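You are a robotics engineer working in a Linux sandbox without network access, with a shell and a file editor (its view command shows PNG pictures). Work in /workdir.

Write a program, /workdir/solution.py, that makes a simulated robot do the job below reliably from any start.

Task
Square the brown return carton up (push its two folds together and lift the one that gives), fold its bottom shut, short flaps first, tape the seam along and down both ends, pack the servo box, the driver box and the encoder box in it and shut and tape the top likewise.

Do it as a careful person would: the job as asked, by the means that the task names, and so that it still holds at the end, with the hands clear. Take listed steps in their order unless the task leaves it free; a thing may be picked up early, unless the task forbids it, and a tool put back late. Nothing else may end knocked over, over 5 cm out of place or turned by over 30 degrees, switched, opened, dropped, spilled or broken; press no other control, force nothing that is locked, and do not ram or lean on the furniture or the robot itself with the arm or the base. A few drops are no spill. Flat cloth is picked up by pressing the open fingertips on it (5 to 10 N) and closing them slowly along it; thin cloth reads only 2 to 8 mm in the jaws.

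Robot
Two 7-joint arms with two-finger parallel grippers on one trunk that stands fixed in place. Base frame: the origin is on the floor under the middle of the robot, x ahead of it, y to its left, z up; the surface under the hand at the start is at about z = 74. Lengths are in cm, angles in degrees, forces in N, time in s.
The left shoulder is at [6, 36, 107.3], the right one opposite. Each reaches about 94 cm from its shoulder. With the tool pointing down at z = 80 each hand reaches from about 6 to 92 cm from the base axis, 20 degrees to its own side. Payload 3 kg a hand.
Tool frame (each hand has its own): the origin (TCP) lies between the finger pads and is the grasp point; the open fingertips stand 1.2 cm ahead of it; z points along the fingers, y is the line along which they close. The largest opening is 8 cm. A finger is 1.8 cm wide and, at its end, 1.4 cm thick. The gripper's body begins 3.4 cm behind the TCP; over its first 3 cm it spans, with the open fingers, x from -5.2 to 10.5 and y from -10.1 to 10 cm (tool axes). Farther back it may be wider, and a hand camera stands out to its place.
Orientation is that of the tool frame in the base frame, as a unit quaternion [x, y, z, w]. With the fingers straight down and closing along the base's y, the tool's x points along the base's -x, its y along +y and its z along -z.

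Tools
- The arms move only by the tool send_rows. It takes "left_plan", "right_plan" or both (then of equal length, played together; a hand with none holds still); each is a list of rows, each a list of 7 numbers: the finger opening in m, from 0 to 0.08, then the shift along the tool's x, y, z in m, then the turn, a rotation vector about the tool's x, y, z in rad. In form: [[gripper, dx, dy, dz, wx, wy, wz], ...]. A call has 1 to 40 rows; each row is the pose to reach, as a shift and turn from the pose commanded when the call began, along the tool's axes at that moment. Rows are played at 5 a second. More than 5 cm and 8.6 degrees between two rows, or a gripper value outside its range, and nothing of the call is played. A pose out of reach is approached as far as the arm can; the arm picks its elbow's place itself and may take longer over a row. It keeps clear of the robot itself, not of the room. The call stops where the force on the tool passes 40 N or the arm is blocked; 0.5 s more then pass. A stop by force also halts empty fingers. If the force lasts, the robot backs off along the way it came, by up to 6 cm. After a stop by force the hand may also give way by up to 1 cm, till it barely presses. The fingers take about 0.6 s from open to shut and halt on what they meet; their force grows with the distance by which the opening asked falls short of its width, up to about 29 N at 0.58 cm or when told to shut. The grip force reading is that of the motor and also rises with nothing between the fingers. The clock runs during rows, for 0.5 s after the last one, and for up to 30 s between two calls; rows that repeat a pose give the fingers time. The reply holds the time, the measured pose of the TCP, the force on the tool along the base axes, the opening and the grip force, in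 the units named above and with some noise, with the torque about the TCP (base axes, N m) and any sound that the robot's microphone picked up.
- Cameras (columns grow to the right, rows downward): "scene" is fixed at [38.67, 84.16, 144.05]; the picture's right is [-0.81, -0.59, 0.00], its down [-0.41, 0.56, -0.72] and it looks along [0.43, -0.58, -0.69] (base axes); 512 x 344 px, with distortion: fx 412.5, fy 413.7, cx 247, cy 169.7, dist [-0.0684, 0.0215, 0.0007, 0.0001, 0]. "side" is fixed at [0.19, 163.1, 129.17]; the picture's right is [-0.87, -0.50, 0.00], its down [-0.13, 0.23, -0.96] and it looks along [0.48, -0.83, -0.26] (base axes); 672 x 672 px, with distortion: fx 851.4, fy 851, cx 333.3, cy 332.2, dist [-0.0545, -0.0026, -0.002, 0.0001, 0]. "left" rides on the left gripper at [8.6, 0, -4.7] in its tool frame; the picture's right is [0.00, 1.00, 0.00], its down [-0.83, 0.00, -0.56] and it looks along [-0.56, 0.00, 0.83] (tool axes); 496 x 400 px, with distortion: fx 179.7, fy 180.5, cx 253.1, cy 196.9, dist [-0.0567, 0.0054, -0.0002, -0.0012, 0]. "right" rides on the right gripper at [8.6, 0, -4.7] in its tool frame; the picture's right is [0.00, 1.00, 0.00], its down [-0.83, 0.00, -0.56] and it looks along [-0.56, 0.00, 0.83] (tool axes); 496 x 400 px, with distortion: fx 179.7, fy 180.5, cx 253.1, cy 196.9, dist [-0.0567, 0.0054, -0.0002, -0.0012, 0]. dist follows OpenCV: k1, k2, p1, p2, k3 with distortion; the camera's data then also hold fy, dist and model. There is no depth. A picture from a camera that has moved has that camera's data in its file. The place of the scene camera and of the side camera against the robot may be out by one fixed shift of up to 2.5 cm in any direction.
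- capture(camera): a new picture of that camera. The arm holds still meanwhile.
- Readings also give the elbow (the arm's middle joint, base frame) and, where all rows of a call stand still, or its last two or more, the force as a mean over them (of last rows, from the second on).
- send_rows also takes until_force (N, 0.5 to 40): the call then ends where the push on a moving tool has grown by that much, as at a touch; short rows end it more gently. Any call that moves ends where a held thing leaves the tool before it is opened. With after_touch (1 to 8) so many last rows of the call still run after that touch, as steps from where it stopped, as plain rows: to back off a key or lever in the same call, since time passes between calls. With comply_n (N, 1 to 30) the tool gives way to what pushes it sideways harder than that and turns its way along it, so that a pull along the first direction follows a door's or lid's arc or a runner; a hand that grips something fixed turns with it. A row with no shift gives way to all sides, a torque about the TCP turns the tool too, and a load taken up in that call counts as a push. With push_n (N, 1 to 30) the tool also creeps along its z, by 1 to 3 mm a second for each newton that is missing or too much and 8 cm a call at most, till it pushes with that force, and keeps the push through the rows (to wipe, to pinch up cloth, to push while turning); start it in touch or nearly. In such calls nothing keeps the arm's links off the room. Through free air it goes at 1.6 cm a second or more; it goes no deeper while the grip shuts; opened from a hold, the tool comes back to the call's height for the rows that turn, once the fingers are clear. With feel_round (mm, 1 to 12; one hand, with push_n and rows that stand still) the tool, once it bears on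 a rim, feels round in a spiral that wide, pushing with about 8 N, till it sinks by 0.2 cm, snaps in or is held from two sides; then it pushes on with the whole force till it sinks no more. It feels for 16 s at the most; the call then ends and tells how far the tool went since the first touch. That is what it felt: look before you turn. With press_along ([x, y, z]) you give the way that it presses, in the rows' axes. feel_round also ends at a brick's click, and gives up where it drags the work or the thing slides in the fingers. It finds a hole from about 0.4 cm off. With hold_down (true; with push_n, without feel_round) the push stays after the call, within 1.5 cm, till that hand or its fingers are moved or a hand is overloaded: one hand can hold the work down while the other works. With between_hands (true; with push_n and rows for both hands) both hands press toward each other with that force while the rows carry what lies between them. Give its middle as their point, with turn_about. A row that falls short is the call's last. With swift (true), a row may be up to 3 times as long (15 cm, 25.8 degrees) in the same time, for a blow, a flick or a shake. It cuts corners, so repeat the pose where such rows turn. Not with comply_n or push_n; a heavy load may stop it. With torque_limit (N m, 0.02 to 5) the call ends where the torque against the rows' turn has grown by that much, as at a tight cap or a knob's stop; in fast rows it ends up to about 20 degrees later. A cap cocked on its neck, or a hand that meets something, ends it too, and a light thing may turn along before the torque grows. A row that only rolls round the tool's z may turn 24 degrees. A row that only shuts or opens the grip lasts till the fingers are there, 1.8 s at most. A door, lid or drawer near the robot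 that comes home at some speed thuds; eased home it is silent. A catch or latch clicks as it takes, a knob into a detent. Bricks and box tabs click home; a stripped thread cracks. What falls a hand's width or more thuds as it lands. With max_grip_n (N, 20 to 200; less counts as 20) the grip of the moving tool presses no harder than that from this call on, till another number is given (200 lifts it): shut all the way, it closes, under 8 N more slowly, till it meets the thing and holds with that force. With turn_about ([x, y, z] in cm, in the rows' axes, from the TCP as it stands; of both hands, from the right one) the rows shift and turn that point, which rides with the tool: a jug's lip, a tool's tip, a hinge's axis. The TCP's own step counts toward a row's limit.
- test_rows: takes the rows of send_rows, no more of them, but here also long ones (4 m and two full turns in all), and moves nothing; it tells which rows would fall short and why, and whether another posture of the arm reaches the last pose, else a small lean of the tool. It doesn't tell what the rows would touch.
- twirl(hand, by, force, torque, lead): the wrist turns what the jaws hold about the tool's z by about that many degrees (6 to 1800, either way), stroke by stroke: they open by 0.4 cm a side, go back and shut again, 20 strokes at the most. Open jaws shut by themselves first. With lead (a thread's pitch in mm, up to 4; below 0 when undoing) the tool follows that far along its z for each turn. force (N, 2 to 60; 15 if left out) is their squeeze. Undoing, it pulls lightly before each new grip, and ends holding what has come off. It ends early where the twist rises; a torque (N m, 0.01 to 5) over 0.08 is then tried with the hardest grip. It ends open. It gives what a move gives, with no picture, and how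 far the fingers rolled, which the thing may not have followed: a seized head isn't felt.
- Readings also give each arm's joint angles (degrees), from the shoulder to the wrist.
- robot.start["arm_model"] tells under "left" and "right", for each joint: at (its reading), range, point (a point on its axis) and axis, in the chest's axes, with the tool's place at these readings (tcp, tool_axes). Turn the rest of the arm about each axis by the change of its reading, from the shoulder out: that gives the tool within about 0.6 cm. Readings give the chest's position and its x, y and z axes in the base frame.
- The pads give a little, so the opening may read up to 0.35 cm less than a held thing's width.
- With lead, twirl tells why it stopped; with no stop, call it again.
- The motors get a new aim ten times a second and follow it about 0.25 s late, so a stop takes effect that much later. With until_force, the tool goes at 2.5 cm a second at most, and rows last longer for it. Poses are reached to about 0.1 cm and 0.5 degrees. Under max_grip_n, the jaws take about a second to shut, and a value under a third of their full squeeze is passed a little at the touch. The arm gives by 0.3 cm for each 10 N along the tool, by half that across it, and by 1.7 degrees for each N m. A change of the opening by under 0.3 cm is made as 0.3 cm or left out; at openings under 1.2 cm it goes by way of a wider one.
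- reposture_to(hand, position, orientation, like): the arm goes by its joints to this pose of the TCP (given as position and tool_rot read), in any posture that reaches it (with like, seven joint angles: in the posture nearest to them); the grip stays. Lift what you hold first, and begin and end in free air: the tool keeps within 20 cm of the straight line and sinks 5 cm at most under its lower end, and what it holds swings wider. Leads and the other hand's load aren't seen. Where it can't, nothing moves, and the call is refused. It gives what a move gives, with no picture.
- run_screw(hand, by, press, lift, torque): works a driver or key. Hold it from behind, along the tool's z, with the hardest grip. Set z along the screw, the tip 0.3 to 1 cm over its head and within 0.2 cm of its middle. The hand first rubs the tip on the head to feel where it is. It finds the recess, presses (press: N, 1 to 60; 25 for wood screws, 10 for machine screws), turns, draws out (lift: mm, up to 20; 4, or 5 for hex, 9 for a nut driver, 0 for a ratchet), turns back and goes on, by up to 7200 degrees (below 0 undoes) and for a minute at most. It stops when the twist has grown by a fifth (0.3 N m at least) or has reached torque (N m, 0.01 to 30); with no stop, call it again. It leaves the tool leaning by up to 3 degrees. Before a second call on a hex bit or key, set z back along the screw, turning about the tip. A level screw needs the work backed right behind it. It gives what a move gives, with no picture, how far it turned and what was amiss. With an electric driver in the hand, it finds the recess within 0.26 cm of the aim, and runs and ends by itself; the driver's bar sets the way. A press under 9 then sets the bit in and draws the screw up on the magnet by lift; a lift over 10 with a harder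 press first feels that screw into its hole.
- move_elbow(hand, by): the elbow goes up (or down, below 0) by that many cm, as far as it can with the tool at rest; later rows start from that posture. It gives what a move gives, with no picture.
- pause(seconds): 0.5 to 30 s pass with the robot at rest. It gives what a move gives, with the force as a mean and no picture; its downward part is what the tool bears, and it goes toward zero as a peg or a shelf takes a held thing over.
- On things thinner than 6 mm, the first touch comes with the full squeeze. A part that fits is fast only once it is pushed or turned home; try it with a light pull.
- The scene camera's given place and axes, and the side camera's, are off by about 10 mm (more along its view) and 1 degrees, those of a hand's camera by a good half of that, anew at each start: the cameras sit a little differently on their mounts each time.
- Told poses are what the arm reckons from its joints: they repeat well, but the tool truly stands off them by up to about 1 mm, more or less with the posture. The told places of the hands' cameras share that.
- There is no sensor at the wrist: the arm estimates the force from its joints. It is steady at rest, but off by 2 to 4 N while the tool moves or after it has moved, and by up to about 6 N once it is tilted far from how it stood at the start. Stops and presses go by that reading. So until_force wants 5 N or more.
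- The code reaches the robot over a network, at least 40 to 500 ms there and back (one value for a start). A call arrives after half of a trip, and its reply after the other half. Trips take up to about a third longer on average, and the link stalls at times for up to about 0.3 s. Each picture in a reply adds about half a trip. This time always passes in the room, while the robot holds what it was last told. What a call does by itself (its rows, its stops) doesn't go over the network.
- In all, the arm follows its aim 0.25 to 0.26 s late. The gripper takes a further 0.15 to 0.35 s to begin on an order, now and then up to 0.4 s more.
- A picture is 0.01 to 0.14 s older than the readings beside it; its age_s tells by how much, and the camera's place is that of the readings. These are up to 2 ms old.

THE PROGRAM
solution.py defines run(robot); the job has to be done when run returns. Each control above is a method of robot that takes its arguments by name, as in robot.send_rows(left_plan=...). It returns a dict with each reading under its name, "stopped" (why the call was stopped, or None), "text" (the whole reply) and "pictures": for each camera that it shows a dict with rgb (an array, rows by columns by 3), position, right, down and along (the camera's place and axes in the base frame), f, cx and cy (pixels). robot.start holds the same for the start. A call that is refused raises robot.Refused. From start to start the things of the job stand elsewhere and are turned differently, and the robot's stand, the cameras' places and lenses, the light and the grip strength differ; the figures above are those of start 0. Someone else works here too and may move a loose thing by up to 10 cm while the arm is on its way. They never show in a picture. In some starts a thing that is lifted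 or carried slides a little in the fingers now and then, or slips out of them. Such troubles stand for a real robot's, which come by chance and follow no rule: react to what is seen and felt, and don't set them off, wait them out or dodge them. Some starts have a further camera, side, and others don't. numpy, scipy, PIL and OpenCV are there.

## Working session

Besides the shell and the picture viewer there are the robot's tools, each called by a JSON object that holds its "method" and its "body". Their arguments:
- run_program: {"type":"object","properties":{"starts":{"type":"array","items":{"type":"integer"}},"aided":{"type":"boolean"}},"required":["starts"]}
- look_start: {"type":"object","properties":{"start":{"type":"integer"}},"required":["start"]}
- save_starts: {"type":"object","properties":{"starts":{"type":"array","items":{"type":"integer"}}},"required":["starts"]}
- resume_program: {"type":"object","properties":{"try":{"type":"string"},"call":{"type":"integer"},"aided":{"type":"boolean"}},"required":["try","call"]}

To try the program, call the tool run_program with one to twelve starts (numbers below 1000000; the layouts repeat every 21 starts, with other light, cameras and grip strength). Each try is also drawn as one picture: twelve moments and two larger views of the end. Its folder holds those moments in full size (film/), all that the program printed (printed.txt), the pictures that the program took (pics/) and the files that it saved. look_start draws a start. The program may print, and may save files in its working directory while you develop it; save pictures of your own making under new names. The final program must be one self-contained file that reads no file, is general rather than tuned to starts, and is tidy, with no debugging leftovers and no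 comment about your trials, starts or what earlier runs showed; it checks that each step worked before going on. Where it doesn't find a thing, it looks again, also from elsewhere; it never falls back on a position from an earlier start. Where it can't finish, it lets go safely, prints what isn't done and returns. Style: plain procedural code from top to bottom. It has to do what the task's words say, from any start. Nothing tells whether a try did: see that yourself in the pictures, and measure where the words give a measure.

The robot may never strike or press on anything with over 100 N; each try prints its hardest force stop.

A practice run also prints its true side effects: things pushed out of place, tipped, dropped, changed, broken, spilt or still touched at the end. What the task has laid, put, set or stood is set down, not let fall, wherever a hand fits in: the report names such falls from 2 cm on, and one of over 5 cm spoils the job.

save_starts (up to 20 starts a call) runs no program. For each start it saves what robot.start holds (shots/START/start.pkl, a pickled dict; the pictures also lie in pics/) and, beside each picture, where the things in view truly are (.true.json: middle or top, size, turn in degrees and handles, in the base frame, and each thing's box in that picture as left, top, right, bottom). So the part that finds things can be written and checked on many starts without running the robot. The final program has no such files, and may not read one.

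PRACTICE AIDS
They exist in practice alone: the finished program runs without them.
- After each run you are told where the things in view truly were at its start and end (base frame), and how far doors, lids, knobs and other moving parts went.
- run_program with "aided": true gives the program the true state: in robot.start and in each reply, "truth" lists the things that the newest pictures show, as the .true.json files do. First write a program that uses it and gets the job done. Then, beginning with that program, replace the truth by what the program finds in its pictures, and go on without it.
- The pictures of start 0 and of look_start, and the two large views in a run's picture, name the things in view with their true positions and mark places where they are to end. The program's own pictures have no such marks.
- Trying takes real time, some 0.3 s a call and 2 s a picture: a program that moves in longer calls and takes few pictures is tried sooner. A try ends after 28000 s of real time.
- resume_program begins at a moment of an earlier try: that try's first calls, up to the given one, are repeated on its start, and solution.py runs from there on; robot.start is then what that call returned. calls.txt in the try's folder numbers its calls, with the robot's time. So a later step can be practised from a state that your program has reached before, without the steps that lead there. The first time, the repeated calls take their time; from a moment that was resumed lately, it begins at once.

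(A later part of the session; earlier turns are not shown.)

```bash
cd /workdir && cat src/b_things.py
```

```text
# ------------------------------------------------------------------ finding the things

GUN, FLAT = 'tape gun', 'flat carton'
# How far the left, right, far and near flap are folded in.
UNFOLDED, FOLDED, SHUT, SPREAD = (0, 0, 0, 0), (88, 88, 38, 38), (90, 90, 90, 90), (-65, -65, -52, -52)
GUN_PLATE = [(8.0, 4.1), (-4.0, 3.7), (-4.0, -2.1), (6.7, -2.2), (14.6, 4.3)]    # on top when the gun is toppled
DEPTH = WALL / 2 + FLAP    # from the middle of the walls to the tips of unfolded flaps
TOPS = {**{name: size[2] for name, size in BOXES.items()}, GUN: 5.35, FLAT: 0.9}


def strokes(points, height):
    """Thin blocks that stand for an edge through those points."""
    points = [at_height(point, height) for point in points]
    return [np.array([a, b - a, 0.02 * unit(np.cross(b - a, Z)), 0.02 * Z]) for a, b in zip(points, points[1:])]


def ring(x, y, radius, angles):
    return strokes([[x, y, 0] + radius * heading(angle) for angle in angles], TABLE + TOPS[GUN])


def size_of(name, toppled):
    length, width, height = BOXES[name]
    return (length, height, width) if toppled else (length, width, height)


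def shape_of(name, toppled=False, ground=TABLE):
    """A thing as it lies at the start, or toppled: the gun on its other side, a box on a long side."""
    if name == GUN and toppled:
        blocks = [block((-15.25, -4.0), (0.78, 2.82), (TABLE + 0.9, TABLE + 3.2))]
        blocks += strokes(GUN_PLATE, TABLE + 5.5) + ring(3.7, -0.92, 5.35, range(195, 346, 25))
    elif name == GUN:
        blocks = [block((-15.25, -2.5), (-2.82, -0.78), (TABLE + 1.75, TABLE + 4.05))]
        blocks += ring(3.7, 0.92, 3.62, np.linspace(0, 360, 17)) + ring(3.7, 0.92, 5.35, np.linspace(0, 360, 17))
    elif name == FLAT:
        blocks = [block(np.array([-0.5, 0.5]) * (LENGTH + WIDTH), (-DEPTH, DEPTH), (TABLE, TABLE + TOPS[name]))]
    else:
        length, width, height = size_of(name, toppled)
        ends, top = (-length / 2, length / 2), ground + height
        bottom = ground if ground == TABLE else top - 0.02    # inside the carton only its lid shows
        stripe = block(ends, (-0.43 * width, -0.335 * width), (top, top + 0.02))
        blocks = [block(ends, (-width / 2, width / 2), (bottom, top))] + ([] if toppled else [stripe])
    return lambda: blocks


def ways_to_lie(name):
    return (False, True) if name in now.fallen else (False,)


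def thing_at(centre, yaw, **more):
    along = heading(yaw)
    return SimpleNamespace(centre=at_height(centre, 0.0), yaw=yaw, along=along, across=np.cross(along, Z), **more)


def colours_at(view, points):
    """The colours of those points, and NaN where the view does not show them."""
    spots = pixels(view, points)
    shown = (values_at(view.clear, spots) > 0) & ((points - view.eye) @ view.axes[:, 2] > 5)
    return np.where(shown[..., None], values_at(view.colour, spots), np.nan)


def from_above(views, height):
    """A grid over the table at that height, and its colours against the table's own."""
    xs, ys = np.arange(now.edge, now.edge + 46, 0.5), np.arange(-42, 86, 0.5)
    grid = np.stack(np.meshgrid(xs, ys, [TABLE + height], indexing='ij'), axis=-1)[:, :, 0]
    total, count = np.zeros(grid.shape), np.full(grid.shape[:2], 0.05)
    for view in views:
        colours = colours_at(view, grid)
        shown = np.isfinite(colours[..., 0])
        table = colours[shown & (abs(grid[..., 0] - now.edge - 16) < 13) & (abs(grid[..., 1] - 30) < 52)]
        if len(table) > 100:
            palest = table[np.argsort(table[:, 1] + table[:, 2])[len(table) // 20:len(table) // 3]]
            weight = shown * (30 / np.linalg.norm(grid - view.eye, axis=2)) ** 3
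            total += weight[..., None] * np.nan_to_num(colours - np.median(palest, axis=0))
            count += weight
    return grid, total / count[..., None]


def likeness(views, name):
    """A grid over the table, and how much that thing's colours show round each of its places, 1 being plenty."""
    def blurred(image, radius):
        return cv2.GaussianBlur(image, (0, 0), 2 * radius, borderType=cv2.BORDER_CONSTANT)

    grid, colours = from_above(views, TOPS[name])
    red, yellow = colours[..., 1], colours[..., 2]
    if name == 'servo box':
        score = blurred(np.clip(-2 * np.maximum(red, yellow), 0, 0.5), 2)
    elif name == 'driver box':
        score = blurred(np.clip(2 * np.minimum(-red, yellow + 0.05), 0, 0.5), 2)
    elif name == 'encoder box':    # white, with a red stripe
        ground = cv2.morphologyEx(red, cv2.MORPH_OPEN, np.ones((5, 5)))
        white = maximum_filter(np.hypot(ground, yellow), 5) < 0.22
        score = 20 * blurred(np.clip(red - ground - 0.04, 0, 0.2) * white, 1.5)
    elif name == GUN:
        score = blurred(np.clip(red - yellow, 0, 0.6), 3)
    else:
        score = blurred(np.exp(-((red - 0.17) ** 2 + (yellow - 0.22) ** 2) / 0.12 ** 2), 7)
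    return grid, score


def slit_darkness(views, flat):
    """How dark the slits between the flaps are where they should lie."""
    ends = np.r_[np.arange(5.5, 11, 0.5), -np.arange(5.5, 11, 0.5)]
    points = (at_height(flat.centre, TABLE + 1.3) + ends[:, None, None] * flat.across
              + ((WIDTH - LENGTH) / 2 + np.arange(-1.2, 1.3, 0.1))[:, None] * flat.along)
    greys = np.concatenate([colours_at(view, points)[..., 0] for view in views])
    greys = greys[np.isfinite(greys).all(axis=1)]
    return np.sum(np.median(greys, axis=1) - greys.min(axis=1))


def spot(views, name, *places):
    """Where the views show that thing lying on the table, at one of those places or elsewhere, or None."""
    def fitted(toppled):
        shape = shape_of(name, toppled)
        turns = np.arange(0, 180 if name == FLAT else 360, 10 if name in BOXES else 5)
        guesses = search(near, shape, np.r_[place[:2], 0.0], 3.0 if name in BOXES else 6.0, turns)
        return *best_fit(near, shape, guesses, [2, 2, 10], split=name == GUN), toppled

    grid, colour = likeness(views, name)
    peaks = (colour == maximum_filter(colour, 11)) & (colour > 0.04)
    for place in [*places, *grid[peaks][np.argsort(-colour[peaks])[:4]]]:
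        place = at_height(place, TABLE + TOPS[name])
        near = [view for view in views if np.isfinite(colours_at(view, place)[0])]
        near = sorted(near, key=lambda view: np.linalg.norm(view.eye - place))[:4]
        if not near:
            continue
        score, fit, toppled = max(map(fitted, ways_to_lie(name)), key=lambda found: found[0])
        hue = colour[np.linalg.norm(grid[..., :2] - fit[:2], axis=2) < 2].max(initial=0)
        if score > 0.55 and hue > 0.04:
            both_ways = [thing_at(fit, wrapped(fit[2] + turn), score=score, toppled=toppled) for turn in (0, 180)]
            now.seen[name] = max(both_ways, key=partial(slit_darkness, near)) if name == FLAT else both_ways[0]
            return now.seen[name]
    return None


def still_there(view, name):
    thing = now.seen[name]
    shape = shape_of(name, thing.toppled)
    guesses = search([view], shape, np.r_[thing.centre[:2], thing.yaw], 0.6, (-4, -2, 0, 2, 4))
    return best_fit([view], shape, guesses, [0.3, 0.3, 2], split=name == GUN and not thing.toppled)[0] > 0.45


def survey(shift=0.0):
    """Pictures of the whole table from both hands."""
    rest_both()
    views = []
    for pair in SURVEY:
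        move_both([looking(np.add(eye, [0, shift, abs(shift)]), target) for eye, target in pair])
        views += [photo(hand) for hand in HANDS]
    rest_both()
    return views


def find_table():
    """Calibrates both cameras, finds the table's front edge and chooses the site of the work."""
    def edge():
        return [block((0, 0.02), (-35, 45), (TABLE - 0.02, TABLE))]

    views = survey()
    for hand in HANDS:
        calibrate([view for view in views if view.hand == hand])
    guesses = search(views, edge, np.array([55.0, SITE_Y, 0.0]), (11.4, 0), np.arange(-6, 7), keep=3)
    score, fit = best_fit(views, edge, guesses, [1, 0.01, 2])
    if score < 0.3:
        raise Trouble("the table's edge was not seen")
    now.edge, now.site = fit[0], np.array([fit[0] + 9.5, SITE_Y, 0.0])
    for name in TOPS:
        spot(views, name)


def hand_for(place):
    return 'left' if place[1] > SITE_Y else 'right'


def look_down(hand, place, back, up, bearing=0.0):
    """A picture of that place from so far back toward the shoulder, or round from there, and so far up."""
    target = at_height(place, TABLE + 2)
    away = heading(yaw_of(target - SHOULDER[hand]) + bearing)
    poses = [looking(target - (back + more) * away + up * Z, target) for more in range(30)]
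    now.opening[hand] = 8.0
    travel(hand, next((pose for pose in poses if within_reach(hand, pose)), poses[-1]))
    return photo(hand)


def find(name):
    """Looks closely at a thing where it was last seen, and over the whole table when it is not there."""
    back, up = (9, 18) if name in BOXES else (12, 25)
    for shift in (0, 0, 3, -3):
        if name in now.seen:
            expected = now.seen.pop(name).centre
            hand = {GUN: 'right', FLAT: 'left'}.get(name) or hand_for(expected)
            views = [look_down(hand, expected, back, up, bearing) for bearing in (-45 * SIDE[hand], 0)]
            thing = spot(views, name, expected)
            if thing and np.linalg.norm(thing.centre - expected) < 6:
                return thing
        if name not in now.seen:
            spot(survey(shift), name)
    raise Trouble('the %s was not found' % name)


def hinges(carton, end, short):
    """The hinge's middle and the outward direction of the left hand's flap and of the right hand's."""
    out, half = (carton.along, LENGTH / 2) if short else (carton.across, WIDTH / 2)
    middle = at_height(carton.centre, RIM[end] - BOARD * short)
    return [(middle + half * out, out), (middle - half * out, -out)]


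def carton_shape(state):
    """The carton lying on a long wall, open or with its far end shut, or standing with its bottom or top up."""
    half_x, half_y = LENGTH / 2 + BOARD, WIDTH / 2 + BOARD

    def lying(shear):
        body = block((-half_x, half_x), (-DEPTH if state == 'open' else -WALL / 2 - BOARD, DEPTH), (TABLE, TABLE + 2 * half_y))
        body[0, 0] -= WIDTH / 2 * sin(shear)
        body[3] = WIDTH * X * sin(shear) + (WIDTH * cos(shear) + 2 * BOARD) * Z
        return [body]

    def standing(shear, *folds):
        blocks = [block((-half_x, half_x), (-half_y, half_y), (TABLE, RIM[state]))]
        flaps = [flap for short in (True, False) for flap in hinges(thing_at(0 * X, 0), state, short)]
        for (hinge, out), fold, length in zip(flaps, folds, (WIDTH, WIDTH, LENGTH, LENGTH)):
            side = np.cross(Z, out) * (length - 0.5)
            blocks.append([hinge - side / 2, side, FLAP * (Z * cos(fold) - out * sin(fold)),
                           BOARD * (out * cos(fold) + Z * sin(fold))])
        return np.array(blocks) @ np.array([X, Y + X * sin(shear), Z])

    return standing if state in RIM else lying


def fit_carton(views, expected, reach):
    state, shape, folds = expected.state, carton_shape(expected.state), expected.folds
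    if state in now.taped:
        shape, folds = lambda shear: carton_shape(state)(shear, *SHUT), ()
    spread = [2, 2, 10, 2 if state in RIM else 8] + [15] * len(folds)
    guesses = []
    for shear in range(-87, 15, 6) if state == 'open' else [0]:
        guesses += search(views, shape, np.r_[expected.centre[:2], expected.yaw, shear, folds], reach,
                          np.arange(-reach, reach + 1) * 4, keep=3)
    guesses = sorted(guesses, key=lambda guess: -support(views, shape, guess))[:5]
    for guess in guesses:
        for i in range(4, len(guess)):
            options = [np.r_[guess[:i], fold, guess[i + 1:]] for fold in np.arange(-78, 95 if i < 6 else 60, 6)]
            guess[:] = max(options, key=lambda fit: support(views, shape, fit) - 4e-4 * abs(fit[i] - folds[i - 4]))
    score, fit = best_fit(views, shape, guesses, spread)
    return thing_at(fit, fit[2], shear=fit[3], folds=fit[4:], score=score, views=views, state=state)


def carton_views(carton, round_by):
    """Two pictures from opposite corners; the left hand takes both while the right holds the gun."""
    centre, yaw, top = carton.centre, carton.yaw, RIM.get(carton.state, TABLE + 11)
    target = at_height(centre, (TABLE + top) / 2 + 2)
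    offsets = [(-17, 21), (-17, -21)] if yaw < 130 else [(-20, 15), (12, 21)]
    if yaw < 130 and 'right' not in now.held:
        round_by += np.clip(yaw - 90, -20, 25)
    eyes = [at_height(centre, top + 22) + turned(Z, round_by) @ [*offset, 0] for offset in offsets]
    now.opening['left'] = 8.0
    if 'right' not in now.held:
        now.opening['right'] = 8.0
        travel_both([looking(eye, target) for eye in eyes])
        return [photo(hand) for hand in HANDS]
    views = []
    for eye in eyes[::-1]:
        travel('left', looking(np.maximum(eye, -3.0), target))    # not too near the gun
        views.append(photo('left'))
    return views


def expect(state, folds=(), centre=None, yaw=90.0):
    """Notes how the carton will be after the coming move: near that place, or else near the site."""
    before = now.carton if now.carton and now.carton.views else None
    now.carton = thing_at(now.site if centre is None else centre, yaw, state=state, folds=folds, views=None,
                          before=before)


def expect_folds(folds):
    expect(now.carton.state, folds, now.carton.centre, now.carton.yaw)


def find_carton():
    """The carton as it was found last, or as it is found anew if something may have touched it since.

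    After a move that was broken off it may as well be as it was before that move, or half way.
    """
    expected = now.carton
    if expected.views:
        return expected
    options = [expected]
    if now.broken_off and expected.before:
        before = expected.before
        options += [before, thing_at((before.centre + expected.centre) / 2, (before.yaw + expected.yaw) / 2,
                                     state=expected.state, folds=expected.folds)]
    for round_by, reach in ((0, 5), (15, 12), (-15, 12)):
        fits, views = [], None
        for option in options:
            if not views or np.linalg.norm(option.centre - expected.centre) > 6:
                views = carton_views(option, round_by)
            fits.append(fit_carton(views, option, reach))
            if fits[-1].score > 0.65:
                break
        carton = max(fits, key=lambda fit: fit.score)
        if carton.score > 0.45:
            now.carton, now.broken_off = carton, False
            return carton
    raise Trouble('the carton was not found')
```

```bash
cd /workdir && sed -n 1,420p src/c_job.py
```

```text
# ------------------------------------------------------------------ the boxes

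def box_axes(camera_yaw, raise_camera, roll=0.0):
    """Tool axes with the camera toward that yaw and raised, then rolled about the camera's heading."""
    side = heading(camera_yaw)
    return turned(side, roll) @ leaning(-side, raise_camera, side)


def box_grip(hand, box, height, tilts):
    """The first grip across the box, among those tilts, that the hand reaches, or None."""
    yaws = sorted((box.yaw, box.yaw + 180), key=lambda yaw: abs(wrapped(yaw - 180 + 45 * SIDE[hand])))
    for raise_camera, roll in tilts:
        for yaw in yaws:
            axes = box_axes(yaw, raise_camera, roll)
            tips = max(height, TABLE + 0.3 + abs(axes[2]) @ [FINGER_WIDTH / 2, 4.8, 0])
            pose = tips_at(at_height(box.centre, tips), axes)
            if within_reach(hand, pose) and within_reach(hand, shifted(pose, 8 * Z)):
                return SimpleNamespace(pose=pose, tips=tips, raise_camera=raise_camera)
    return None


def packing_grip(hand, name, box):
    return box_grip(hand, box, TABLE + BOXES[name][2] - 1.05, [(9, 0)])


def pick_up(hand, name, pose, width):
    """Comes down with open jaws to that pose and shuts them on a thing of that width, if it still lies there."""
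    now.opening[hand] = min(width + (2.8 if name == GUN else 2.2), 8.0)
    travel(hand, shifted(pose, 5 * Z), pose[0][2] + 10)
    if not still_there(photo(hand), name):
        raise Trouble('the %s has been moved' % name)
    if move(hand, pose, step=0.5, until_force=12):
        raise Trouble('the fingers came down on the ' + name)
    if abs(set_jaws(hand, 0.0, max_grip=200 if name == GUN else 20) - width) > 0.5:
        set_jaws(hand, width + 2.2)
        raise Trouble('the jaws missed the ' + name)
    now.held[hand] = SimpleNamespace(name=name, pose=pose, width=width)


def release(hand, gap):
    set_jaws(hand, now.held.pop(hand).width + gap)


def put_down(hand, pose, height):
    """Carries what the hand holds to that pose, lifted by that height, and leaves it there."""
    name = now.held[hand].name
    move(hand, *over_the_top(hand, shifted(pose, 1.2 * Z), pose[0][2] + height), step=2.5, turn=5)
    move(hand, pose, step=0.4, until_force=14)
    release(hand, 2.2)
    move(hand, shifted(now.pose[hand], 8 * Z))
    now.seen[name] = thing_at(pose[0] + 4 * (name == GUN) * X, 0.0)


def drag_box(hand, name, box):
    """Draws a box that is too far to be gripped nearer, with the fingertips on its lid."""
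    away = unit(at_height(box.centre - SHOULDER[hand], 0.0))
    near_edge = box.centre - (1.0 + 1.8 * (away @ box.along) ** 2) * away
    on_lid = tips_at(at_height(near_edge, TABLE + BOXES[name][2] + 0.6), leaning(-away, 45, away))
    if stretch(hand, on_lid) > 1.04:
        raise Trouble('the %s is out of reach' % name)
    now.opening[hand] = 1.5
    travel(hand, shifted(on_lid, 1.2 * Z))
    if not move(hand, shifted(on_lid, -0.6 * Z), step=0.15, until_force=6):
        raise Trouble('the %s was not felt' % name)
    move(hand, shifted(now.pose[hand], -0.2 * Z), shifted(now.pose[hand], -0.2 * Z - 7 * away), step=0.8)
    now.seen[name] = thing_at(box.centre - 6 * away, box.yaw)


def shift_box(name, box):
    """Brings a box to a place beside the work where it is easy to reach, or nearer to one."""
    hand = hand_for(box.centre)
    tilts = sorted(itertools.product((0, 10, 20, 30, -10, -20), (0, 8, -8, 16, -16)),
                   key=lambda tilt: abs(tilt[0]) + 2 * abs(tilt[1]))
    grip = box_grip(hand, box, TABLE + max(1.5, BOXES[name][2] - 2.2), tilts)
    if grip is None:
        return drag_box(hand, name, box)
    for place in free_places(hand, name, box):
        down = box_grip(hand, place, grip.tips + 0.1, [(grip.raise_camera, 0)])
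        if down and packing_grip(hand, name, thing_at(place.centre + X, place.yaw)):
            pick_up(hand, name, grip.pose, BOXES[name][1])
            return put_down(hand, down.pose, 5.0)
    raise Trouble('there is no room for the ' + name)


def free_places(hand, name, box):
    """Places beside the work that are clear of the other boxes, the handiest first."""
    xs, ys = ((-1, 6, 13), range(58, 78, 3)) if hand == 'left' else ((-3, 9), [-18.5])
    others = [now.seen[other].centre for other in BOXES if other != name and other in now.seen]
    places = [thing_at([now.site[0] + x, y], yaw) for yaw in (0, 45 * SIDE[hand]) for x in xs for y in ys]
    places = [place for place in places if all(np.linalg.norm(place.centre - other) > 11.5 for other in others)]
    return sorted(places, key=lambda place: np.linalg.norm(place.centre - box.centre) + 3 * place.centre[0] + abs(place.yaw))


def in_the_way(name, box):
    length, width, _ = BOXES[name]
    half_x = (length * abs(cos(box.yaw)) + width * abs(sin(box.yaw))) / 2
    half_y = (length * abs(sin(box.yaw)) + width * abs(cos(box.yaw))) / 2
    beside = box.centre[1] - SITE_Y
    if beside < 0:
        return beside + half_y > -33.0
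    return beside - half_y < (30.0 if box.centre[0] - half_x < now.site[0] + 13 else 22.0)


def move_aside(name):
    for _ in range(4):
        box = now.seen.get(name) or find(name)
        if not in_the_way(name, box):
            return rest(hand_for(box.centre))
        shift_box(name, find(name))
        find(name)
    raise Trouble('the %s is still in the way' % name)


# Along the carton from its middle, the hand's roll, and the fingertips' height over the carton's floor.
PACKING = {'servo box': (5.3, 22, 3.7), 'driver box': (-5.7, -16, 3.1), 'encoder box': (-0.9, -3, 3.75)}


def look_inside(hand, carton, name):
    """Notes where that box lies on the carton's floor, if it does, and where those packed before lie now."""
    views = [look_down(hand, carton.centre, back, 27, bearing) for back, bearing in ((4, -45 * SIDE[hand]), (8, 0))]
    for other in [*now.packed, name]:
        lid = shape_of(other, FLOOR - 0.1)()
        lid[0][0, 2] += lid[0][3, 2] - 0.02
        lid[0][3, 2] = 0.02
        place, reach = (now.packed[other], 1.8) if other in now.packed else (carton.centre, (4.2, 7.8))
        guesses = search(views, lambda: lid, np.r_[place[:2], 0.0], reach, np.arange(0, 360, 6), keep=8)
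        guesses = [guess for guess in guesses
                   if all(math.dist(guess[:2], now.packed[known][:2]) > 3 for known in now.packed if known != other)]
        score, fit = best_fit(views, lambda: lid, guesses[:4], [2, 2, 10]) if guesses else (0, None)
        if score > 0.62:
            now.packed[other] = at_height(fit, 0.0)
            now.seen.pop(other, None)
    return name in now.packed


def packing_pose(name, carton):
    along, roll, height = PACKING[name]
    if name == 'encoder box':    # between the two others, with room for a finger beside the higher one
        low, high = ((now.packed[other] - carton.centre) @ carton.along + side * (BOXES[other][1] + BOXES[name][1]) / 2
                     for other, side in (('driver box', 1), ('servo box', -1)))
        along = min(low + 0.65, (low + high) / 2)
    return tips_at(at_height(carton.centre + along * carton.along + 0.4 * carton.across, FLOOR + height),
                   box_axes(yaw_of(carton.across), 9, roll))


def pack(name):
    """Lowers a box into the carton, lying across it, until the hand's body is nearly on the rim."""
    dropped = now.broken_off
    carton = find_carton()
    if dropped:
        rest('right')
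        if look_inside('left', carton, name):
            return rest('left')
    rest_both()
    for _ in range(4):
        box = find(name)
        hand = hand_for(box.centre)
        grip = packing_grip(hand, name, box)
        if grip:
            break
        shift_box(name, box)
    else:
        raise Trouble('the %s is out of reach' % name)
    pick_up(hand, name, grip.pose, BOXES[name][1])
    expect_folds(carton.folds)
    down = packing_pose(name, carton)
    above = at_height(down[0], RIM['top'] + 10), down[1]
    move(hand, shifted(grip.pose, Z), step=0.5)
    move(hand, (at_height(grip.pose[0], above[0][2]), grip.pose[1]), above, step=3, turn=6)
    move(hand, down, step=0.5, until_force=9)
    if now.pose[hand][0][2] > down[0][2] + 1.2:
        raise Trouble('the %s did not go into the carton' % name)
    release(hand, 0.6)
    move(hand, shifted(now.pose[hand], 2 * Z - down[1][:, 2]), step=0.6)
    move(hand, shifted(now.pose[hand], 12 * Z), step=2)
    if not look_inside(hand, carton, name):
        raise Trouble('the %s was not seen in the carton' % name)
    rest(hand)


# ------------------------------------------------------------------ the tape gun

GUN_GRIP = np.array([-4.3, -1.8, 0.0])    # in the gun's frame: x to its head, z up while it lies
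GUN_ROLLER = np.array([14.15, -5.15, 0.0])
GUN_HEIGHT = TABLE + 2.9
GUN_IN_HAND = turned(Y, 17.5) @ DOWN    # the gun's weight swings its handle up against the camera


def gun_grip(gun):
    axes = turned(Z, gun.yaw)
    return at_height(gun.centre + axes @ GUN_GRIP, GUN_HEIGHT), axes @ leaning(-X, 16.5, -X)


def take_gun():
    if 'right' not in now.held:
        gun = find(GUN)
        pick_up('right', GUN, gun_grip(gun), 2.25)
        now.gun_home = now.gun_home or gun
        move('right', shifted(now.pose['right'], 2.5 * Z), step=0.5)


def lay_gun(place):
    """Sees to it that the gun lies at that place."""
    for _ in range(3):
        if 'right' in now.held:
            put_down('right', gun_grip(place), 2.5)
        gun = find(GUN)
        if now.gun_home and np.linalg.norm(gun.centre - place.centre) < 2.5 and abs(wrapped(gun.yaw - place.yaw)) < 12:
            return rest('right')
        take_gun()
    raise Trouble('the tape gun does not lie where it should')


def gun_park():
    return thing_at([now.site[0] + 18, -7.5], 0.0)


def park_gun():
    take_gun()
    lay_gun(gun_park())


def roller_at(point, seam, slope):
    """The right hand's pose with the gun's roller there and its handle sloping from upright toward seam."""
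    head = -Z * cos(slope) - seam * sin(slope)
    back = -seam * cos(slope) + Z * sin(slope)
    gun_axes = np.column_stack([head, back, np.cross(head, back)])
    return point - gun_axes @ (GUN_ROLLER - GUN_GRIP), gun_axes @ GUN_IN_HAND.T


# ------------------------------------------------------------------ squaring and turning the carton

SLIT, AJAR = 2.0, 15.0    # angles between the walls: of the flat carton, and of one that is barely open


def drag_flat():
    """Slides the flat carton to the site, with its bottom flaps toward the robot."""
    for _ in range(8):
        flat = find(FLAT)
        turn = wrapped(-90 - flat.yaw)
        if abs(turn) < 4 and np.linalg.norm(flat.centre - now.site) < 1.5:
            return flat
        end = DOWN if turn > -100 else turned(Z, 180) @ DOWN
        start = turned(Z, -turn) @ end
        travel('left', tips_at(at_height(flat.centre, TABLE + 2.8), start), TABLE + 14)
        if not move('left', tips_at(at_height(flat.centre, TABLE), start), until_force=6):
            raise Trouble('the flat carton was not felt')
        height = now.pose['left'][0][2] - 0.4
        on_the_way = [(at_height(now.site, height), start)] if abs(turn) > 40 else []
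        move('left', (at_height(flat.centre, height), start), *on_the_way, (at_height(now.site, height), end),
             step=1.5, turn=4)
        move('left', shifted(now.pose['left'], 12 * Z))
        now.seen[FLAT] = thing_at(now.site, -90.0)
    raise Trouble('the flat carton would not slide to its place')


def on_folds(corner, e, angle, gap, opened):
    """Both hands at the folds of the tube when it is open by that angle, with that gap at each.

    corner is the right hinge of the wall on the table, and e points to the right along that wall.
    A flat tube only gives where fingertips' edges bear on it at the height of its hinges. If it had
    already been opened a little, the right fingers bear on it with their sides, and if farther, end on.
    """
    tip_up = np.interp(angle, [85, 100, 135], [0, 8, 22])
    to_left = LENGTH * (Z * sin(tip_up) - e * cos(tip_up))
    to_right = WIDTH * (e * cos(angle - tip_up) + Z * sin(angle - tip_up))
    line = unit(to_right - to_left)
    left_axes = leaning(-e, np.interp(angle, [10, 50, 75, 100, 135], [6, 20, 26, 42, 62]), -e)
    left = corner + to_left + np.interp(angle, [30, 90], [-0.04, 0.8]) * (1 - tip_up / 22) * Z
    left += FINGER_WIDTH / 2 * left_axes[:, 0] - gap * (e if angle < 50 else line)
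    right_axes = leaning(e, 60 if opened > AJAR else 12, -e)
    edge = -FINGER_WIDTH / 2 * right_axes[:, 0] - (0.14 if opened <= SLIT else 0.7) * Z
    right = corner + to_right + (0.2 * line if opened > AJAR else edge) + gap * line
    return tips_at(left, left_axes), tips_at(right, right_axes)


def feel_table(hand, pose):
    """Touches the table under that pose; tells how much higher it lies than reckoned."""
    lowest = (pose[0] + TIP * pose[1][:, 2])[2] - FINGER_WIDTH / 2 * abs(pose[1][2, 0])
    touching = shifted(pose, (TABLE - lowest) * Z)
    move(hand, shifted(touching, 0.5 * Z), step=1.5)
    touched = move(hand, shifted(touching, -0.6 * Z), step=0.07, until_force=6)
    error = measured(hand)[0][2] - touching[0][2]
    move(hand, shifted(touching, (error + 0.3) * Z))
    if not touched or abs(error) > 0.45:
        raise Trouble('the table was not felt beside the fold')
    return error


def push_folds(centre, e, opened, most, least):
    """Pushes the folds together until the tube is open by most, and follows them back to least."""
    def hands(angle, gap):
        slid = WIDTH * (cos(opened) - cos(np.clip(angle, opened, max(opened, 60))))
        return [shifted(pose, error * Z) for pose, error in zip(on_folds(corner + slid * e, e, angle, gap, opened), errors)]

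    def sweep(start, end):
        move_both(*[hands(angle, np.interp(angle, [10, 40, 90], [-0.75, -0.6, -0.3]))
                    for angle in np.linspace(start, end, int(abs(end - start) / 3) + 2)[1:]])

    def squeeze():
        return (force('right') - force('left') - free) @ e / 2

    corner = at_height(centre, TABLE + BOARD) + e * (LENGTH - WIDTH * cos(opened)) / 2
    errors = [0.0, 0.0]
    rest_both()
    now.opening.update(left=4.0, right=4.0)
    travel_both(both_shifted(hands(opened, 1.8), 5 * Z), TABLE + 16 + WIDTH * sin(opened))
    errors = [feel_table(hand, pose) if hand == 'left' or opened <= SLIT else 0.0
              for hand, pose in zip(HANDS, hands(opened, 1.8))]
    move_both(hands(opened, 1.2), step=1.3 if opened > AJAR else 0.3)
    free = force('right') - force('left')
    angle = opened + 6
    move_both(hands(opened, -0.55), hands(angle, -0.75), step=0.2)
    if opened <= AJAR:
        first = squeeze()
        if first < 4:
            raise Trouble('the folds were not felt')
        sweep(angle, 26)
        angle = 26
        if squeeze() > first + 5:
            sweep(angle, opened)
            move_both(hands(opened, 1.5), step=0.5)
            raise Trouble('the folds did not give')
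    expect('open')
    sweep(angle, most)
    sweep(most, least)
    left, right = hands(least - 16, 2.5)
    move_both((shifted(left, 2 * Z), shifted(right, 3 * Z)), step=1)


def square_up():
    """Lifts the fold that gives, then bends the creases past square so that the tube stays open."""
    for _ in range(5):
        tube = now.carton and find_carton()
        opened = 90 + tube.shear if tube else SLIT
        if opened > 74:
            return
        if opened > AJAR:
            push_folds(tube.centre, -tube.along, opened, 135, 86)
        elif opened > 6:
            push_folds(tube.centre, -tube.along, opened, 66, 30)
        else:
            now.carton = None
            flat = drag_flat()
            push_folds(flat.centre, flat.along, SLIT, 66, 30)
    raise Trouble('the carton sprang back')


def roll_over(carton, start, end, rolls, lean=8.0, opening=4.0, lift=5.0):
    """Holds the carton between both hands at its short walls and rolls it a quarter turn away from the robot.

    start and end are the places of the middle between the hands before and after; it ends square to the robot.
    """
    def hands(middle, half, roll):
        along = heading(np.interp(roll, rolls, [carton.yaw, 90]))
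        return [tips_at(middle + out * (half + FINGER_WIDTH / 2 * sin(lean)),
                        turned(along, roll) @ leaning(out, 90 - lean, Z)) for out in (along, -along)]

    half = LENGTH / 2 + BOARD
    now.opening.update(left=opening, right=opening)
    travel_both(hands(start + 12 * Z, half + 3.5, rolls[0]))
    move_both(hands(start, half + 2.5, rolls[0]), step=3)
    move_both(hands(start, half + 0.8, rolls[0]), step=0.6)
    before = force('left') - force('right')
    for squeeze in np.arange(0.1, 1.4, 0.2):
        move_both(hands(start, half - squeeze, rolls[0]), step=0.4)
        if (force('left') - force('right') - before) @ carton.along / 2 > 7:
            break
    else:
        raise Trouble('the carton was not felt between the hands')
    move_both(*[hands(start + (end + Z - start) * k + Z * lift * sin(180 * k) ** 0.6, half - squeeze,
                      np.interp(k, [0.05, 0.9], rolls)) for k in np.linspace(0, 1, 25)[1:]])
    move_both(hands(end, half - squeeze, rolls[1]), step=0.3)
    move_both(hands(end, half + 2.5, rolls[1]), step=0.7)
    move_both(hands(end + 14 * Z, half + 4, rolls[1]))


def check_state(state):
    if find_carton().state != state:
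        raise Trouble('the carton did not roll over')


def stand_bottom_up():
    tube = find_carton()
    if tube.state == 'open':
        expect('bottom', UNFOLDED)
        roll_over(tube, at_height(tube.centre, TABLE + 10), at_height(now.site + 2.63 * X, TABLE + 11.6), (-45, 45))
    check_state('bottom')


def lay_on_wall():
    carton = find_carton()
    if carton.state == 'bottom':
        expect('half shut')
        roll_over(carton, at_height(carton.centre - 2.6 * carton.across, TABLE + 11.6), at_height(now.site, TABLE + 10),
                  (-45, 45))
    check_state('half shut')


def packing_place():
    """Here the right hand reaches into the carton's middle, and the left hand to its far flap."""
    return now.site - 0.8 * X - 3 * Y


def stand_upright():
    carton = find_carton()
    if carton.state == 'half shut':
        expect('top', UNFOLDED, packing_place())
        roll_over(carton, at_height(carton.centre - 1.6 * carton.across, TABLE + 10.9),
                  at_height(packing_place() + 3.5 * X, TABLE + 6.9), (-78, 12), lean=14, opening=2.5, lift=3.5)
    check_state('top')


# ------------------------------------------------------------------ the flaps

def on_flap(hinge, out, fold, lean, radius, camera_side, faces=(-FINGER_WIDTH / 2, FINGER_WIDTH / 2), board=BOARD):
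    """The pose in which a finger bears from the side out on a flap that is folded in by that angle.

    faces tells how far the finger's outer and inner face lie inward of the tool's axis.
```

```bash
cd /workdir && sed -n 420,816p src/c_job.py
```

```text
    faces tells how far the finger's outer and inner face lie inward of the tool's axis.
    """
    up_flap, off_flap = Z * cos(fold) - out * sin(fold), out * cos(fold) + Z * sin(fold)
    up_finger, inward = Z * cos(lean) + out * sin(lean), Z * sin(lean) - out * cos(lean)
    outer, inner = faces
    if fold < -lean:
        tips = FLAP * up_flap - (FLAP - radius) * up_finger - inner * inward
    elif fold < 90 - lean:
        tips = radius * up_flap - inner * inward
    else:
        tips = (radius - inner + outer) * up_flap - outer * inward
    return tips_at(hinge + board * off_flap + tips, leaning(out, lean, camera_side))


def arc(start, end):
    return np.linspace(start, end, int(abs(end - start) / 6) + 2)


def fold_short_flaps(carton, most):
    """Bends both short flaps in past square, each with the inner finger of an open hand."""
    flaps = hinges(carton, carton.state, short=True)
    start = min(*carton.folds[:2], 10) - 8

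    def hands(fold, gap=0.0):
        return [shifted(on_flap(hinge, out, fold, np.interp(fold, [120, 170], [20, 3]),
                                np.interp(fold, [-30, 0], [5.2, 4.4]), -carton.across,
                                faces=(4.0, 4.0 + FINGER_THICKNESS)), gap * out) for hinge, out in flaps]

    now.opening.update(left=8.0, right=8.0)
    travel_both(hands(start, 1.5))
    move_both(*[hands(fold) for fold in arc(start, most)], step=1)
    if carton.state == 'bottom':
        take(now.robot.pause(seconds=8))    # the creases set
    move_both(*[hands(fold) for fold in arc(most, 50)], step=1.5)
    move_both(both_shifted(hands(50), 8 * Z))


def on_long_flap(hand, carton, end, fold, gap=0.0):
    hinge, out = hinges(carton, end, short=False)[HANDS.index(hand)]
    lean = np.interp(fold, [-45, 20, 80], [-8, 5, 22]) if hand == 'left' else np.interp(fold, [0, 60], [42, 52])
    radius = 5.0 if hand == 'left' else np.interp(fold, [20, 55], [5.2, 5.9])
    return shifted(on_flap(hinge, out, fold, lean, radius, out), gap * out)


def fold_long_flaps_together(carton):
    def hands(fold, gap=0.0):
        return [on_long_flap(hand, carton, 'bottom', fold, gap) for hand in HANDS]

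    now.opening.update(left=8.0, right=8.0)
    travel_both(hands(0, 1.8))
    move_both(*[hands(fold) for fold in arc(0, 45)], step=0.8)
    move_both(*[hands(fold) for fold in arc(45, 92)], step=0.8)
    move_both(*[hands(fold) for fold in arc(92, 30)], step=1.5)
    move_both(both_shifted(hands(30), 6 * Z))


def fold_long_flaps_in_turn(carton):
    """The left hand holds both short flaps down while the right folds the near flap; then the far one."""
    far, near = np.minimum(carton.folds[2:], 10) - 8
    hold = tips_at(at_height(carton.centre + 4.6 * carton.across, RIM['top'] - 0.6), tool_axes(-Z, carton.across))
    now.opening.update(left=8.0, right=8.0)
    travel_both([shifted(hold, 7.6 * Z), on_long_flap('right', carton, 'top', near, 1.5)], RIM['top'] + 12)
    move('left', hold, step=0.8)
    move('right', *[on_long_flap('right', carton, 'top', fold) for fold in arc(near, 92)], step=1)
    move('left', shifted(hold, 3.6 * Z), step=1.5)
    travel('left', on_long_flap('left', carton, 'top', far, 1.5), RIM['top'] + 9)
    move('left', *[on_long_flap('left', carton, 'top', fold) for fold in arc(far, 92)], step=1)
    move_both(*[[on_long_flap(hand, carton, 'top', fold) for hand in HANDS] for fold in arc(92, 25)], step=1.5)
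    move_both(both_shifted([now.pose[hand] for hand in HANDS], 6 * Z))


def shut_end(short_most, short_rest, short_least, fold_long_flaps):
    """Folds the short flaps in, so far that they rest low enough for the long ones to pass, and then those."""
    carton = find_carton()
    if max(carton.folds[2:]) < 18:
        expect_folds((short_rest, short_rest, *carton.folds[2:]))
        fold_short_flaps(carton, short_most)
        carton = find_carton()
        if min(carton.folds[:2]) < short_least:
            raise Trouble('the short flaps did not stay in')
    expect_folds(FOLDED)
    fold_long_flaps(carton)
    if min(find_carton().folds[2:]) < 18:
        raise Trouble('the long flaps did not stay in')


def inside_flap(hand, carton, short, spread):
    """The pose in which that hand's fingers bear from inside on its flap when it is spread by that angle."""
    hinge, out = hinges(carton, 'top', short)[HANDS.index(hand)]
    lean, radius = (18, 5.3) if short else (22, 5.9) if hand == 'left' else (30, 5.2)
    return on_flap(hinge + (0 if short else 4.5 * SIDE[hand]) * carton.along, -out, spread,
                   -np.interp(spread, [20, 110], [lean, 0]), np.interp(spread, [30, 100], [radius, 4.4]), out, board=0.0)


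def brace_wall(hand, carton, short):
    """Hooks the fingers over the wall under that hand's flap and draws the carton back; tells where it is then."""
    def inside(carton):
        hinge, out = hinges(carton, 'top', short)[HANDS.index(hand)]
        return tips_at(hinge + (0 if short else 2.5 * SIDE[hand]) * carton.along - 1.3 * Z - out, leaning(out, 8, out))

    out = hinges(carton, 'top', short)[HANDS.index(hand)][1]
    home = thing_at(carton.centre + max((packing_place() - carton.centre) @ out - 1, 0.5) * out, 90.0)
    travel(hand, shifted(inside(carton), -out), RIM['top'] + 11)
    move(hand, inside(home), step=0.6, turn=3)
    return home


def spread_flaps(carton, short, most):
    """Bends two opposite flaps outward against each other; where one is open already, that hand braces the carton."""
    def sweep(start, end, step):
        follow(step, **{hand: [inside_flap(hand, carton, short, spread) for spread in arc(start, end)] for hand in hands})

    pair = slice(0, 2) if short else slice(2, 4)
    hands = [hand for hand, fold in zip(HANDS, carton.folds[pair]) if fold > -35]
    if hands:
        folds = np.array(carton.folds)
        folds[pair] = SPREAD[pair]
        expect_folds(folds)
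        rest_both()
        if len(hands) == 1:
            carton = brace_wall(HANDS[hands == ['left']], carton, short)
            expect('top', folds, carton.centre, carton.yaw)
        for hand in hands:
            travel(hand, inside_flap(hand, carton, short, -12), RIM['top'] + 11)
        sweep(-12, most, 1)
        sweep(most, most - 80, 1.5)
    carton = find_carton()
    if max(carton.folds[pair]) > -35:
        raise Trouble('the top flaps did not stay open')
    return carton


def open_top():
    """Bends the top flaps outward, so that a hand gets down to the rim."""
    spread_flaps(spread_flaps(find_carton(), True, 138), False, 108)


# ------------------------------------------------------------------ taping

TAPE_YAW = 170.0
TAPE_PLACES = [-14.1, -11.9, *range(-9, 10, 2), 11.9, 14.1]    # from the seam's middle, and on down the end walls


def gun_waiting():
    return np.array([66.0, -24.0, 104.0]), gun_grip(gun_park())[1]


def end_hold(carton, height, along, twist=0.0):
    """The left hand's open fingers on both long flaps, that far along the seam from its middle."""
    wrist_side = heading(carton.yaw + twist)
    return tips_at(at_height(carton.centre + along * carton.along, height), leaning(wrist_side, 30, wrist_side))


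def side_hold(carton, height, aside):
    """The left hand's fingers that far beside the seam."""
    return tips_at(at_height(carton.centre + aside * carton.across - 1.5 * carton.along, height),
                   leaning(carton.across, 40, carton.across))


def press_on(hold, push):
    """Brings the left hand down to that pose, and on from there until it presses with that force."""
    free = force('left')[2]
    move('left', hold, step=0.6)
    for _ in range(7):
        if force('left')[2] - free > push:
            return now.pose['left'][0][2] - hold[0][2]
        move('left', shifted(now.pose['left'], -0.15 * Z))
    raise Trouble('the flaps were not felt')


def press_flaps(carton, height, push, along=7.0):
    """Presses on both long flaps; tells the height of the fingertips at which that gives the force."""
    now.opening['left'] = 8.0
    travel('left', end_hold(carton, height + 5.5, along), height + 9)
    return height + press_on(end_hold(carton, height, along), push)


def lift_off():
    move('left', shifted(now.pose['left'], 6 * Z), step=1.2)


def slide_carton(centre, yaw, off, askew):
    """Presses on the long flaps and slides the carton until it is no farther off and askew from that place.

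    It turns best about the end that is not held, and it lags behind the hand, the more while the flaps are loose.
    Pulled along by one end, it would tip over.
    """
    def hold(way):
        axis = heading(way[3])
        return end_hold(thing_at(way[:3] + LENGTH / 2 * axis, way[3]), height, along, way[4])

    for _ in range(5):
        carton = find_carton()
        turn = yaw - carton.yaw
        if np.linalg.norm(carton.centre - centre) < off and abs(turn) < askew:
            return carton
        expect(carton.state, carton.folds, centre, yaw)
        lag = np.sign(turn) * (2 if carton.state in now.taped else 9)
        start = np.r_[carton.centre - LENGTH / 2 * carton.along, carton.yaw, 0]
        end = np.r_[centre - LENGTH / 2 * heading(yaw), yaw, lag]
        middle = start + (end - start) * ([0.6, 0.6, 0, 0, 0] if turn > 0 else [0.4, 0.4, 0, 1, 1])
        pulled = (end - start)[:3] @ heading(middle[3]) > 1
        along = LENGTH / 2 - 0.46 * (RIM[carton.state] - TABLE) if pulled else 7.5
        height = press_flaps(carton, RIM[carton.state] + 0.4, 13, along)
        move('left', *[hold(way) for a, b in ((start, middle), (middle, end))
                       for way in np.linspace(a, b, 4 + int(math.dist(a[:3], b[:3]) / 2 + abs(b - a)[3] / 4))[1:]])
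        lift_off()
    raise Trouble('the carton would not slide to its place')


def run_tape(carton):
    """Rolls the tape up the far wall, along the seam and down the near wall, and tears it off.

    Where it passes places that are still bare, it must be heard to unroll.
    """
    top, wall = RIM[carton.state] + BOARD / 2, LENGTH / 2 + BOARD + 1.1
    bare = now.bare[carton.state]
    at = np.array([-wall - 3.0, 5.0, 20.0, 0.0])    # along the seam, over the top, slope, beside the seam

    def pose(x, z, slope, aside):
        yaw = np.interp(x, [-9, 9], [min(carton.yaw, 164), max(carton.yaw, 176)])
        return roller_at(at_height(carton.centre + x * carton.along + aside * carton.across, top + z),
                         heading(yaw), slope)

    def roll(*goals, step=0.7):
        poses = []
        for goal in goals:
            goal = np.r_[goal, at[len(goal):]]
            count = int(max(math.dist(at[:2], goal[:2]) / step, abs(goal[2] - at[2]) / 5)) + 1
            poses += [pose(*point) for point in np.linspace(at, goal, count + 1)[1:]]
            at[:] = goal
        move('right', *poses)

    def lay(points, inward):
        """Presses along the points; where no tape is heard to unroll, again, deeper or to one side."""
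        lengths = [np.sign(x) * (LENGTH / 2 + BOARD - z) if inward[0] else x for x, z, _ in points]
        points = np.array([(*point, at[3]) for point in points])
        inward, aside = np.array([*inward, 0, 0]), np.array([0, 0, 0, 1])
        for i in range(len(points) - 1):
            due = {place for place in bare if lengths[i] < place < lengths[i + 1]}
            for change in (0, 0.4 * inward, 0.4 * inward + 1.2 * aside, 0.4 * inward - 1.2 * aside):
                start, end = points[i:i + 2] + change
                if not np.allclose(at, start):
                    roll(at - (1.2 if i or np.any(change) else 0) * inward, start - 1.2 * inward, step=1.2)
                now.heard.clear()
                roll(start, end)
                if 'rip' in now.heard or not due:
                    break
            else:
                roll(at - 2.5 * inward)
                raise Trouble('the tape did not unroll')
            points += change
            bare.difference_update(due)
            if inward[1]:
                now.taped.add(carton.state)

    press_flaps(carton, top + 0.2, 12)
    move('right', pose(*at), step=3, turn=6)
    roll((-wall - 2.0, 0.0, 8), (-wall - 1.2, -6.3, 8), step=1.5)
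    lay([(-wall + 1.6, z, 8) for z in (-6.3, -2.7, -0.6)], (1, 0))
    roll((-wall + 0.5, -0.3, 8), (-wall + 0.4, 1.0, 8), (-wall + 0.7, 2.1, 7), (-9.5, 2.1, 7))
    lay([(x, 0.85, 7) for x in (-9.5, -6.5, -3.5)], (0, -1))
    hold = side_hold(carton, top, 5.7)
    move('left', shifted(now.pose['left'], 3 * Z + carton.along), step=1.5)
    move('left', shifted(now.pose['left'], 3 * Z + 10 * carton.across), shifted(hold, 4 * Z + 2 * carton.across),
         shifted(hold, 1.2 * Z))
    move('left', hold, step=0.3)
    lay([(x, at[1], slope) for x, slope in ((-3.5, 7), (1.0, 10), (5.5, 10), (10.0, 10))], (0, -1))
    roll((11.3, 1.8, 15), (wall + 0.9, 1.2, 58), (wall + 0.9, -1.3, 84), step=1)
    move('left', side_hold(carton, top + 1.2, 5.7), side_hold(carton, top + 1.2, 0.5), step=1.2)
    press_on(side_hold(carton, top - 0.1, 0.5), 8)
    lay([(wall - 0.65, z, slope) for z, slope in ((-1.3, 84), (-4.0, 88), (-7.0, 88))], (-1, 0))
    roll((wall + 2, -6.5, 88), (wall + 2, 0.0, 70), (wall + 1, 5.0, 50), step=1.5)
    lift_off()
    rest('left')
    roll((4.0, 6.0, 25), step=3)
    move('right', gun_waiting(), step=3, turn=6)


def bare_places(carton):
    """Those of the tape's places at which the seam has the same hue as the board beside it."""
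    top, wall = RIM[carton.state] + BOARD, LENGTH / 2 + BOARD
    travel_both([looking(at_height(carton.centre + 25 * SIDE[hand] * carton.along - 11 * carton.across, top + 16),
                         at_height(carton.centre + 8 * SIDE[hand] * carton.along, top)) for hand in HANDS])
    views = {hand: photo(hand) for hand in HANDS}
    rest_both()
    bare = set()
    for place in TAPE_PLACES:
        point = at_height(carton.centre + np.clip(place, -wall, wall) * carton.along, top - max(abs(place) - wall, 0))
        on, beside = (colours_at(views['left' if place > 0 else 'right'],
                                 point + np.outer(np.r_[offsets, -offsets], carton.across))[:, 1:].mean(axis=0)
                      for offsets in (np.linspace(0.4, 1.4, 6), np.linspace(4.0, 5.5, 6)))
        contrast = abs(on - beside).sum()
        if not contrast > (0.25 if abs(place) < wall else 0.09):
            bare.add(place)
    return bare


def tape_seam(end, gun_place):
    """Slides the carton to where the gun reaches both ends, tapes it, slides it back and lays the gun at that place."""
    bench = np.array([max(now.site[0], 66.0), -2.0, 0.0])
    back = np.array([now.site[0], max(SITE_Y, gun_place.centre[1] + 22), 0.0])
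    now.bare.setdefault(end, set(TAPE_PLACES))
    for _ in range(4):
        if end in now.taped or 'right' not in now.held and find_carton().yaw > 110:
            slide_carton(back, 88.0, 3.5, 20.0)
            rest('left')
        if end in now.taped:
            lay_gun(gun_place)
            now.bare[end] = bare_places(now.carton)
            if not now.bare[end]:
                return
        take_gun()
        move('right', gun_waiting(), step=2.5, turn=5)
        carton = slide_carton(bench, TAPE_YAW, 2.5, 9.0)
        expect_folds(carton.folds)
        run_tape(carton)
    raise Trouble('the tape does not cover the seam and both ends')


# ------------------------------------------------------------------ the job

def back_off():
    """Brings both hands up and out of the way after a trouble; a box that is still held goes back to its place."""
    now.broken_off = True
    if now.carton and now.carton.views:
        expect_folds(now.carton.folds)
    for hand in HANDS:
        now.pose[hand] = measured(hand)
        if hand in now.held and set_jaws(hand, 0.0, max_grip=200 if now.held[hand].name == GUN else 20) < 1:
            del now.held[hand]
        if hand not in now.held:
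            rest(hand)
    for hand, held in list(now.held.items()):
        if held.name == GUN:
            move(hand, shifted(now.pose[hand], 12 * Z), step=2.5)
            move(hand, gun_waiting(), step=2.5, turn=5)
        else:
            put_down(hand, held.pose, 18.0)
            rest(hand)


def steps():
    return [
        ('finding the table and the things', find_table),
        *[('moving the %s aside' % name, partial(move_aside, name)) for name in BOXES],
        ('laying the tape gun ready', park_gun),
        ('squaring the carton up', square_up),
        ('standing it bottom up', stand_bottom_up),
        ('folding its bottom shut', partial(shut_end, 170, 92, 78, fold_long_flaps_together)),
        ('taping its bottom', lambda: tape_seam('bottom', gun_park())),
        ('laying it on its wall', lay_on_wall),
        ('standing it upright', stand_upright),
        ('opening its top', open_top),
        *[('packing the ' + name, partial(pack, name)) for name in BOXES],
        ('folding its top shut', partial(shut_end, 140, 58, 48, fold_long_flaps_in_turn)),
        ('taping its top', lambda: tape_seam('top', now.gun_home)),
    ]


def let_go():
    """Leaves both hands empty and clear; the gun goes to the side on which the carton is not."""
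    back_off()
    if 'right' in now.held:
        on_bench = now.carton and find_carton().centre[1] < 10
        lay_gun(thing_at(now.site + 2.3 * X, 0.0) if on_bench else gun_park())
    rest_both()


def attempt(name, step):
    """Runs a step, and after a trouble backs off and runs it again; tells whether it got done."""
    for tries in range(5):
        try:
            if tries:
                back_off()
            step()
            return True
        except (Trouble, now.robot.Refused) as trouble:
            print('While %s: %s' % (name, trouble))
    return False


def begin(robot):
    vars(now).update(robot=robot, readings=dict(robot.start), heard=[], held={}, seen={}, edge=None, site=None,
                     carton=None, broken_off=False, taped=set(), bare={}, packed={}, gun_home=None)
    now.pose = {hand: measured(hand) for hand in HANDS}
    now.opening = {hand: 8.0 for hand in HANDS}
    now.mount = {hand: np.zeros(6) for hand in HANDS}


def run(robot):
    begin(robot)
    job = steps()
    while job and attempt(*job[0]):
        job.pop(0)
    attempt('letting go', let_go if job else rest_both)
    print('Not done: ' + '; '.join(name for name, _ in job) if job else 'The carton is packed and taped.')
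```

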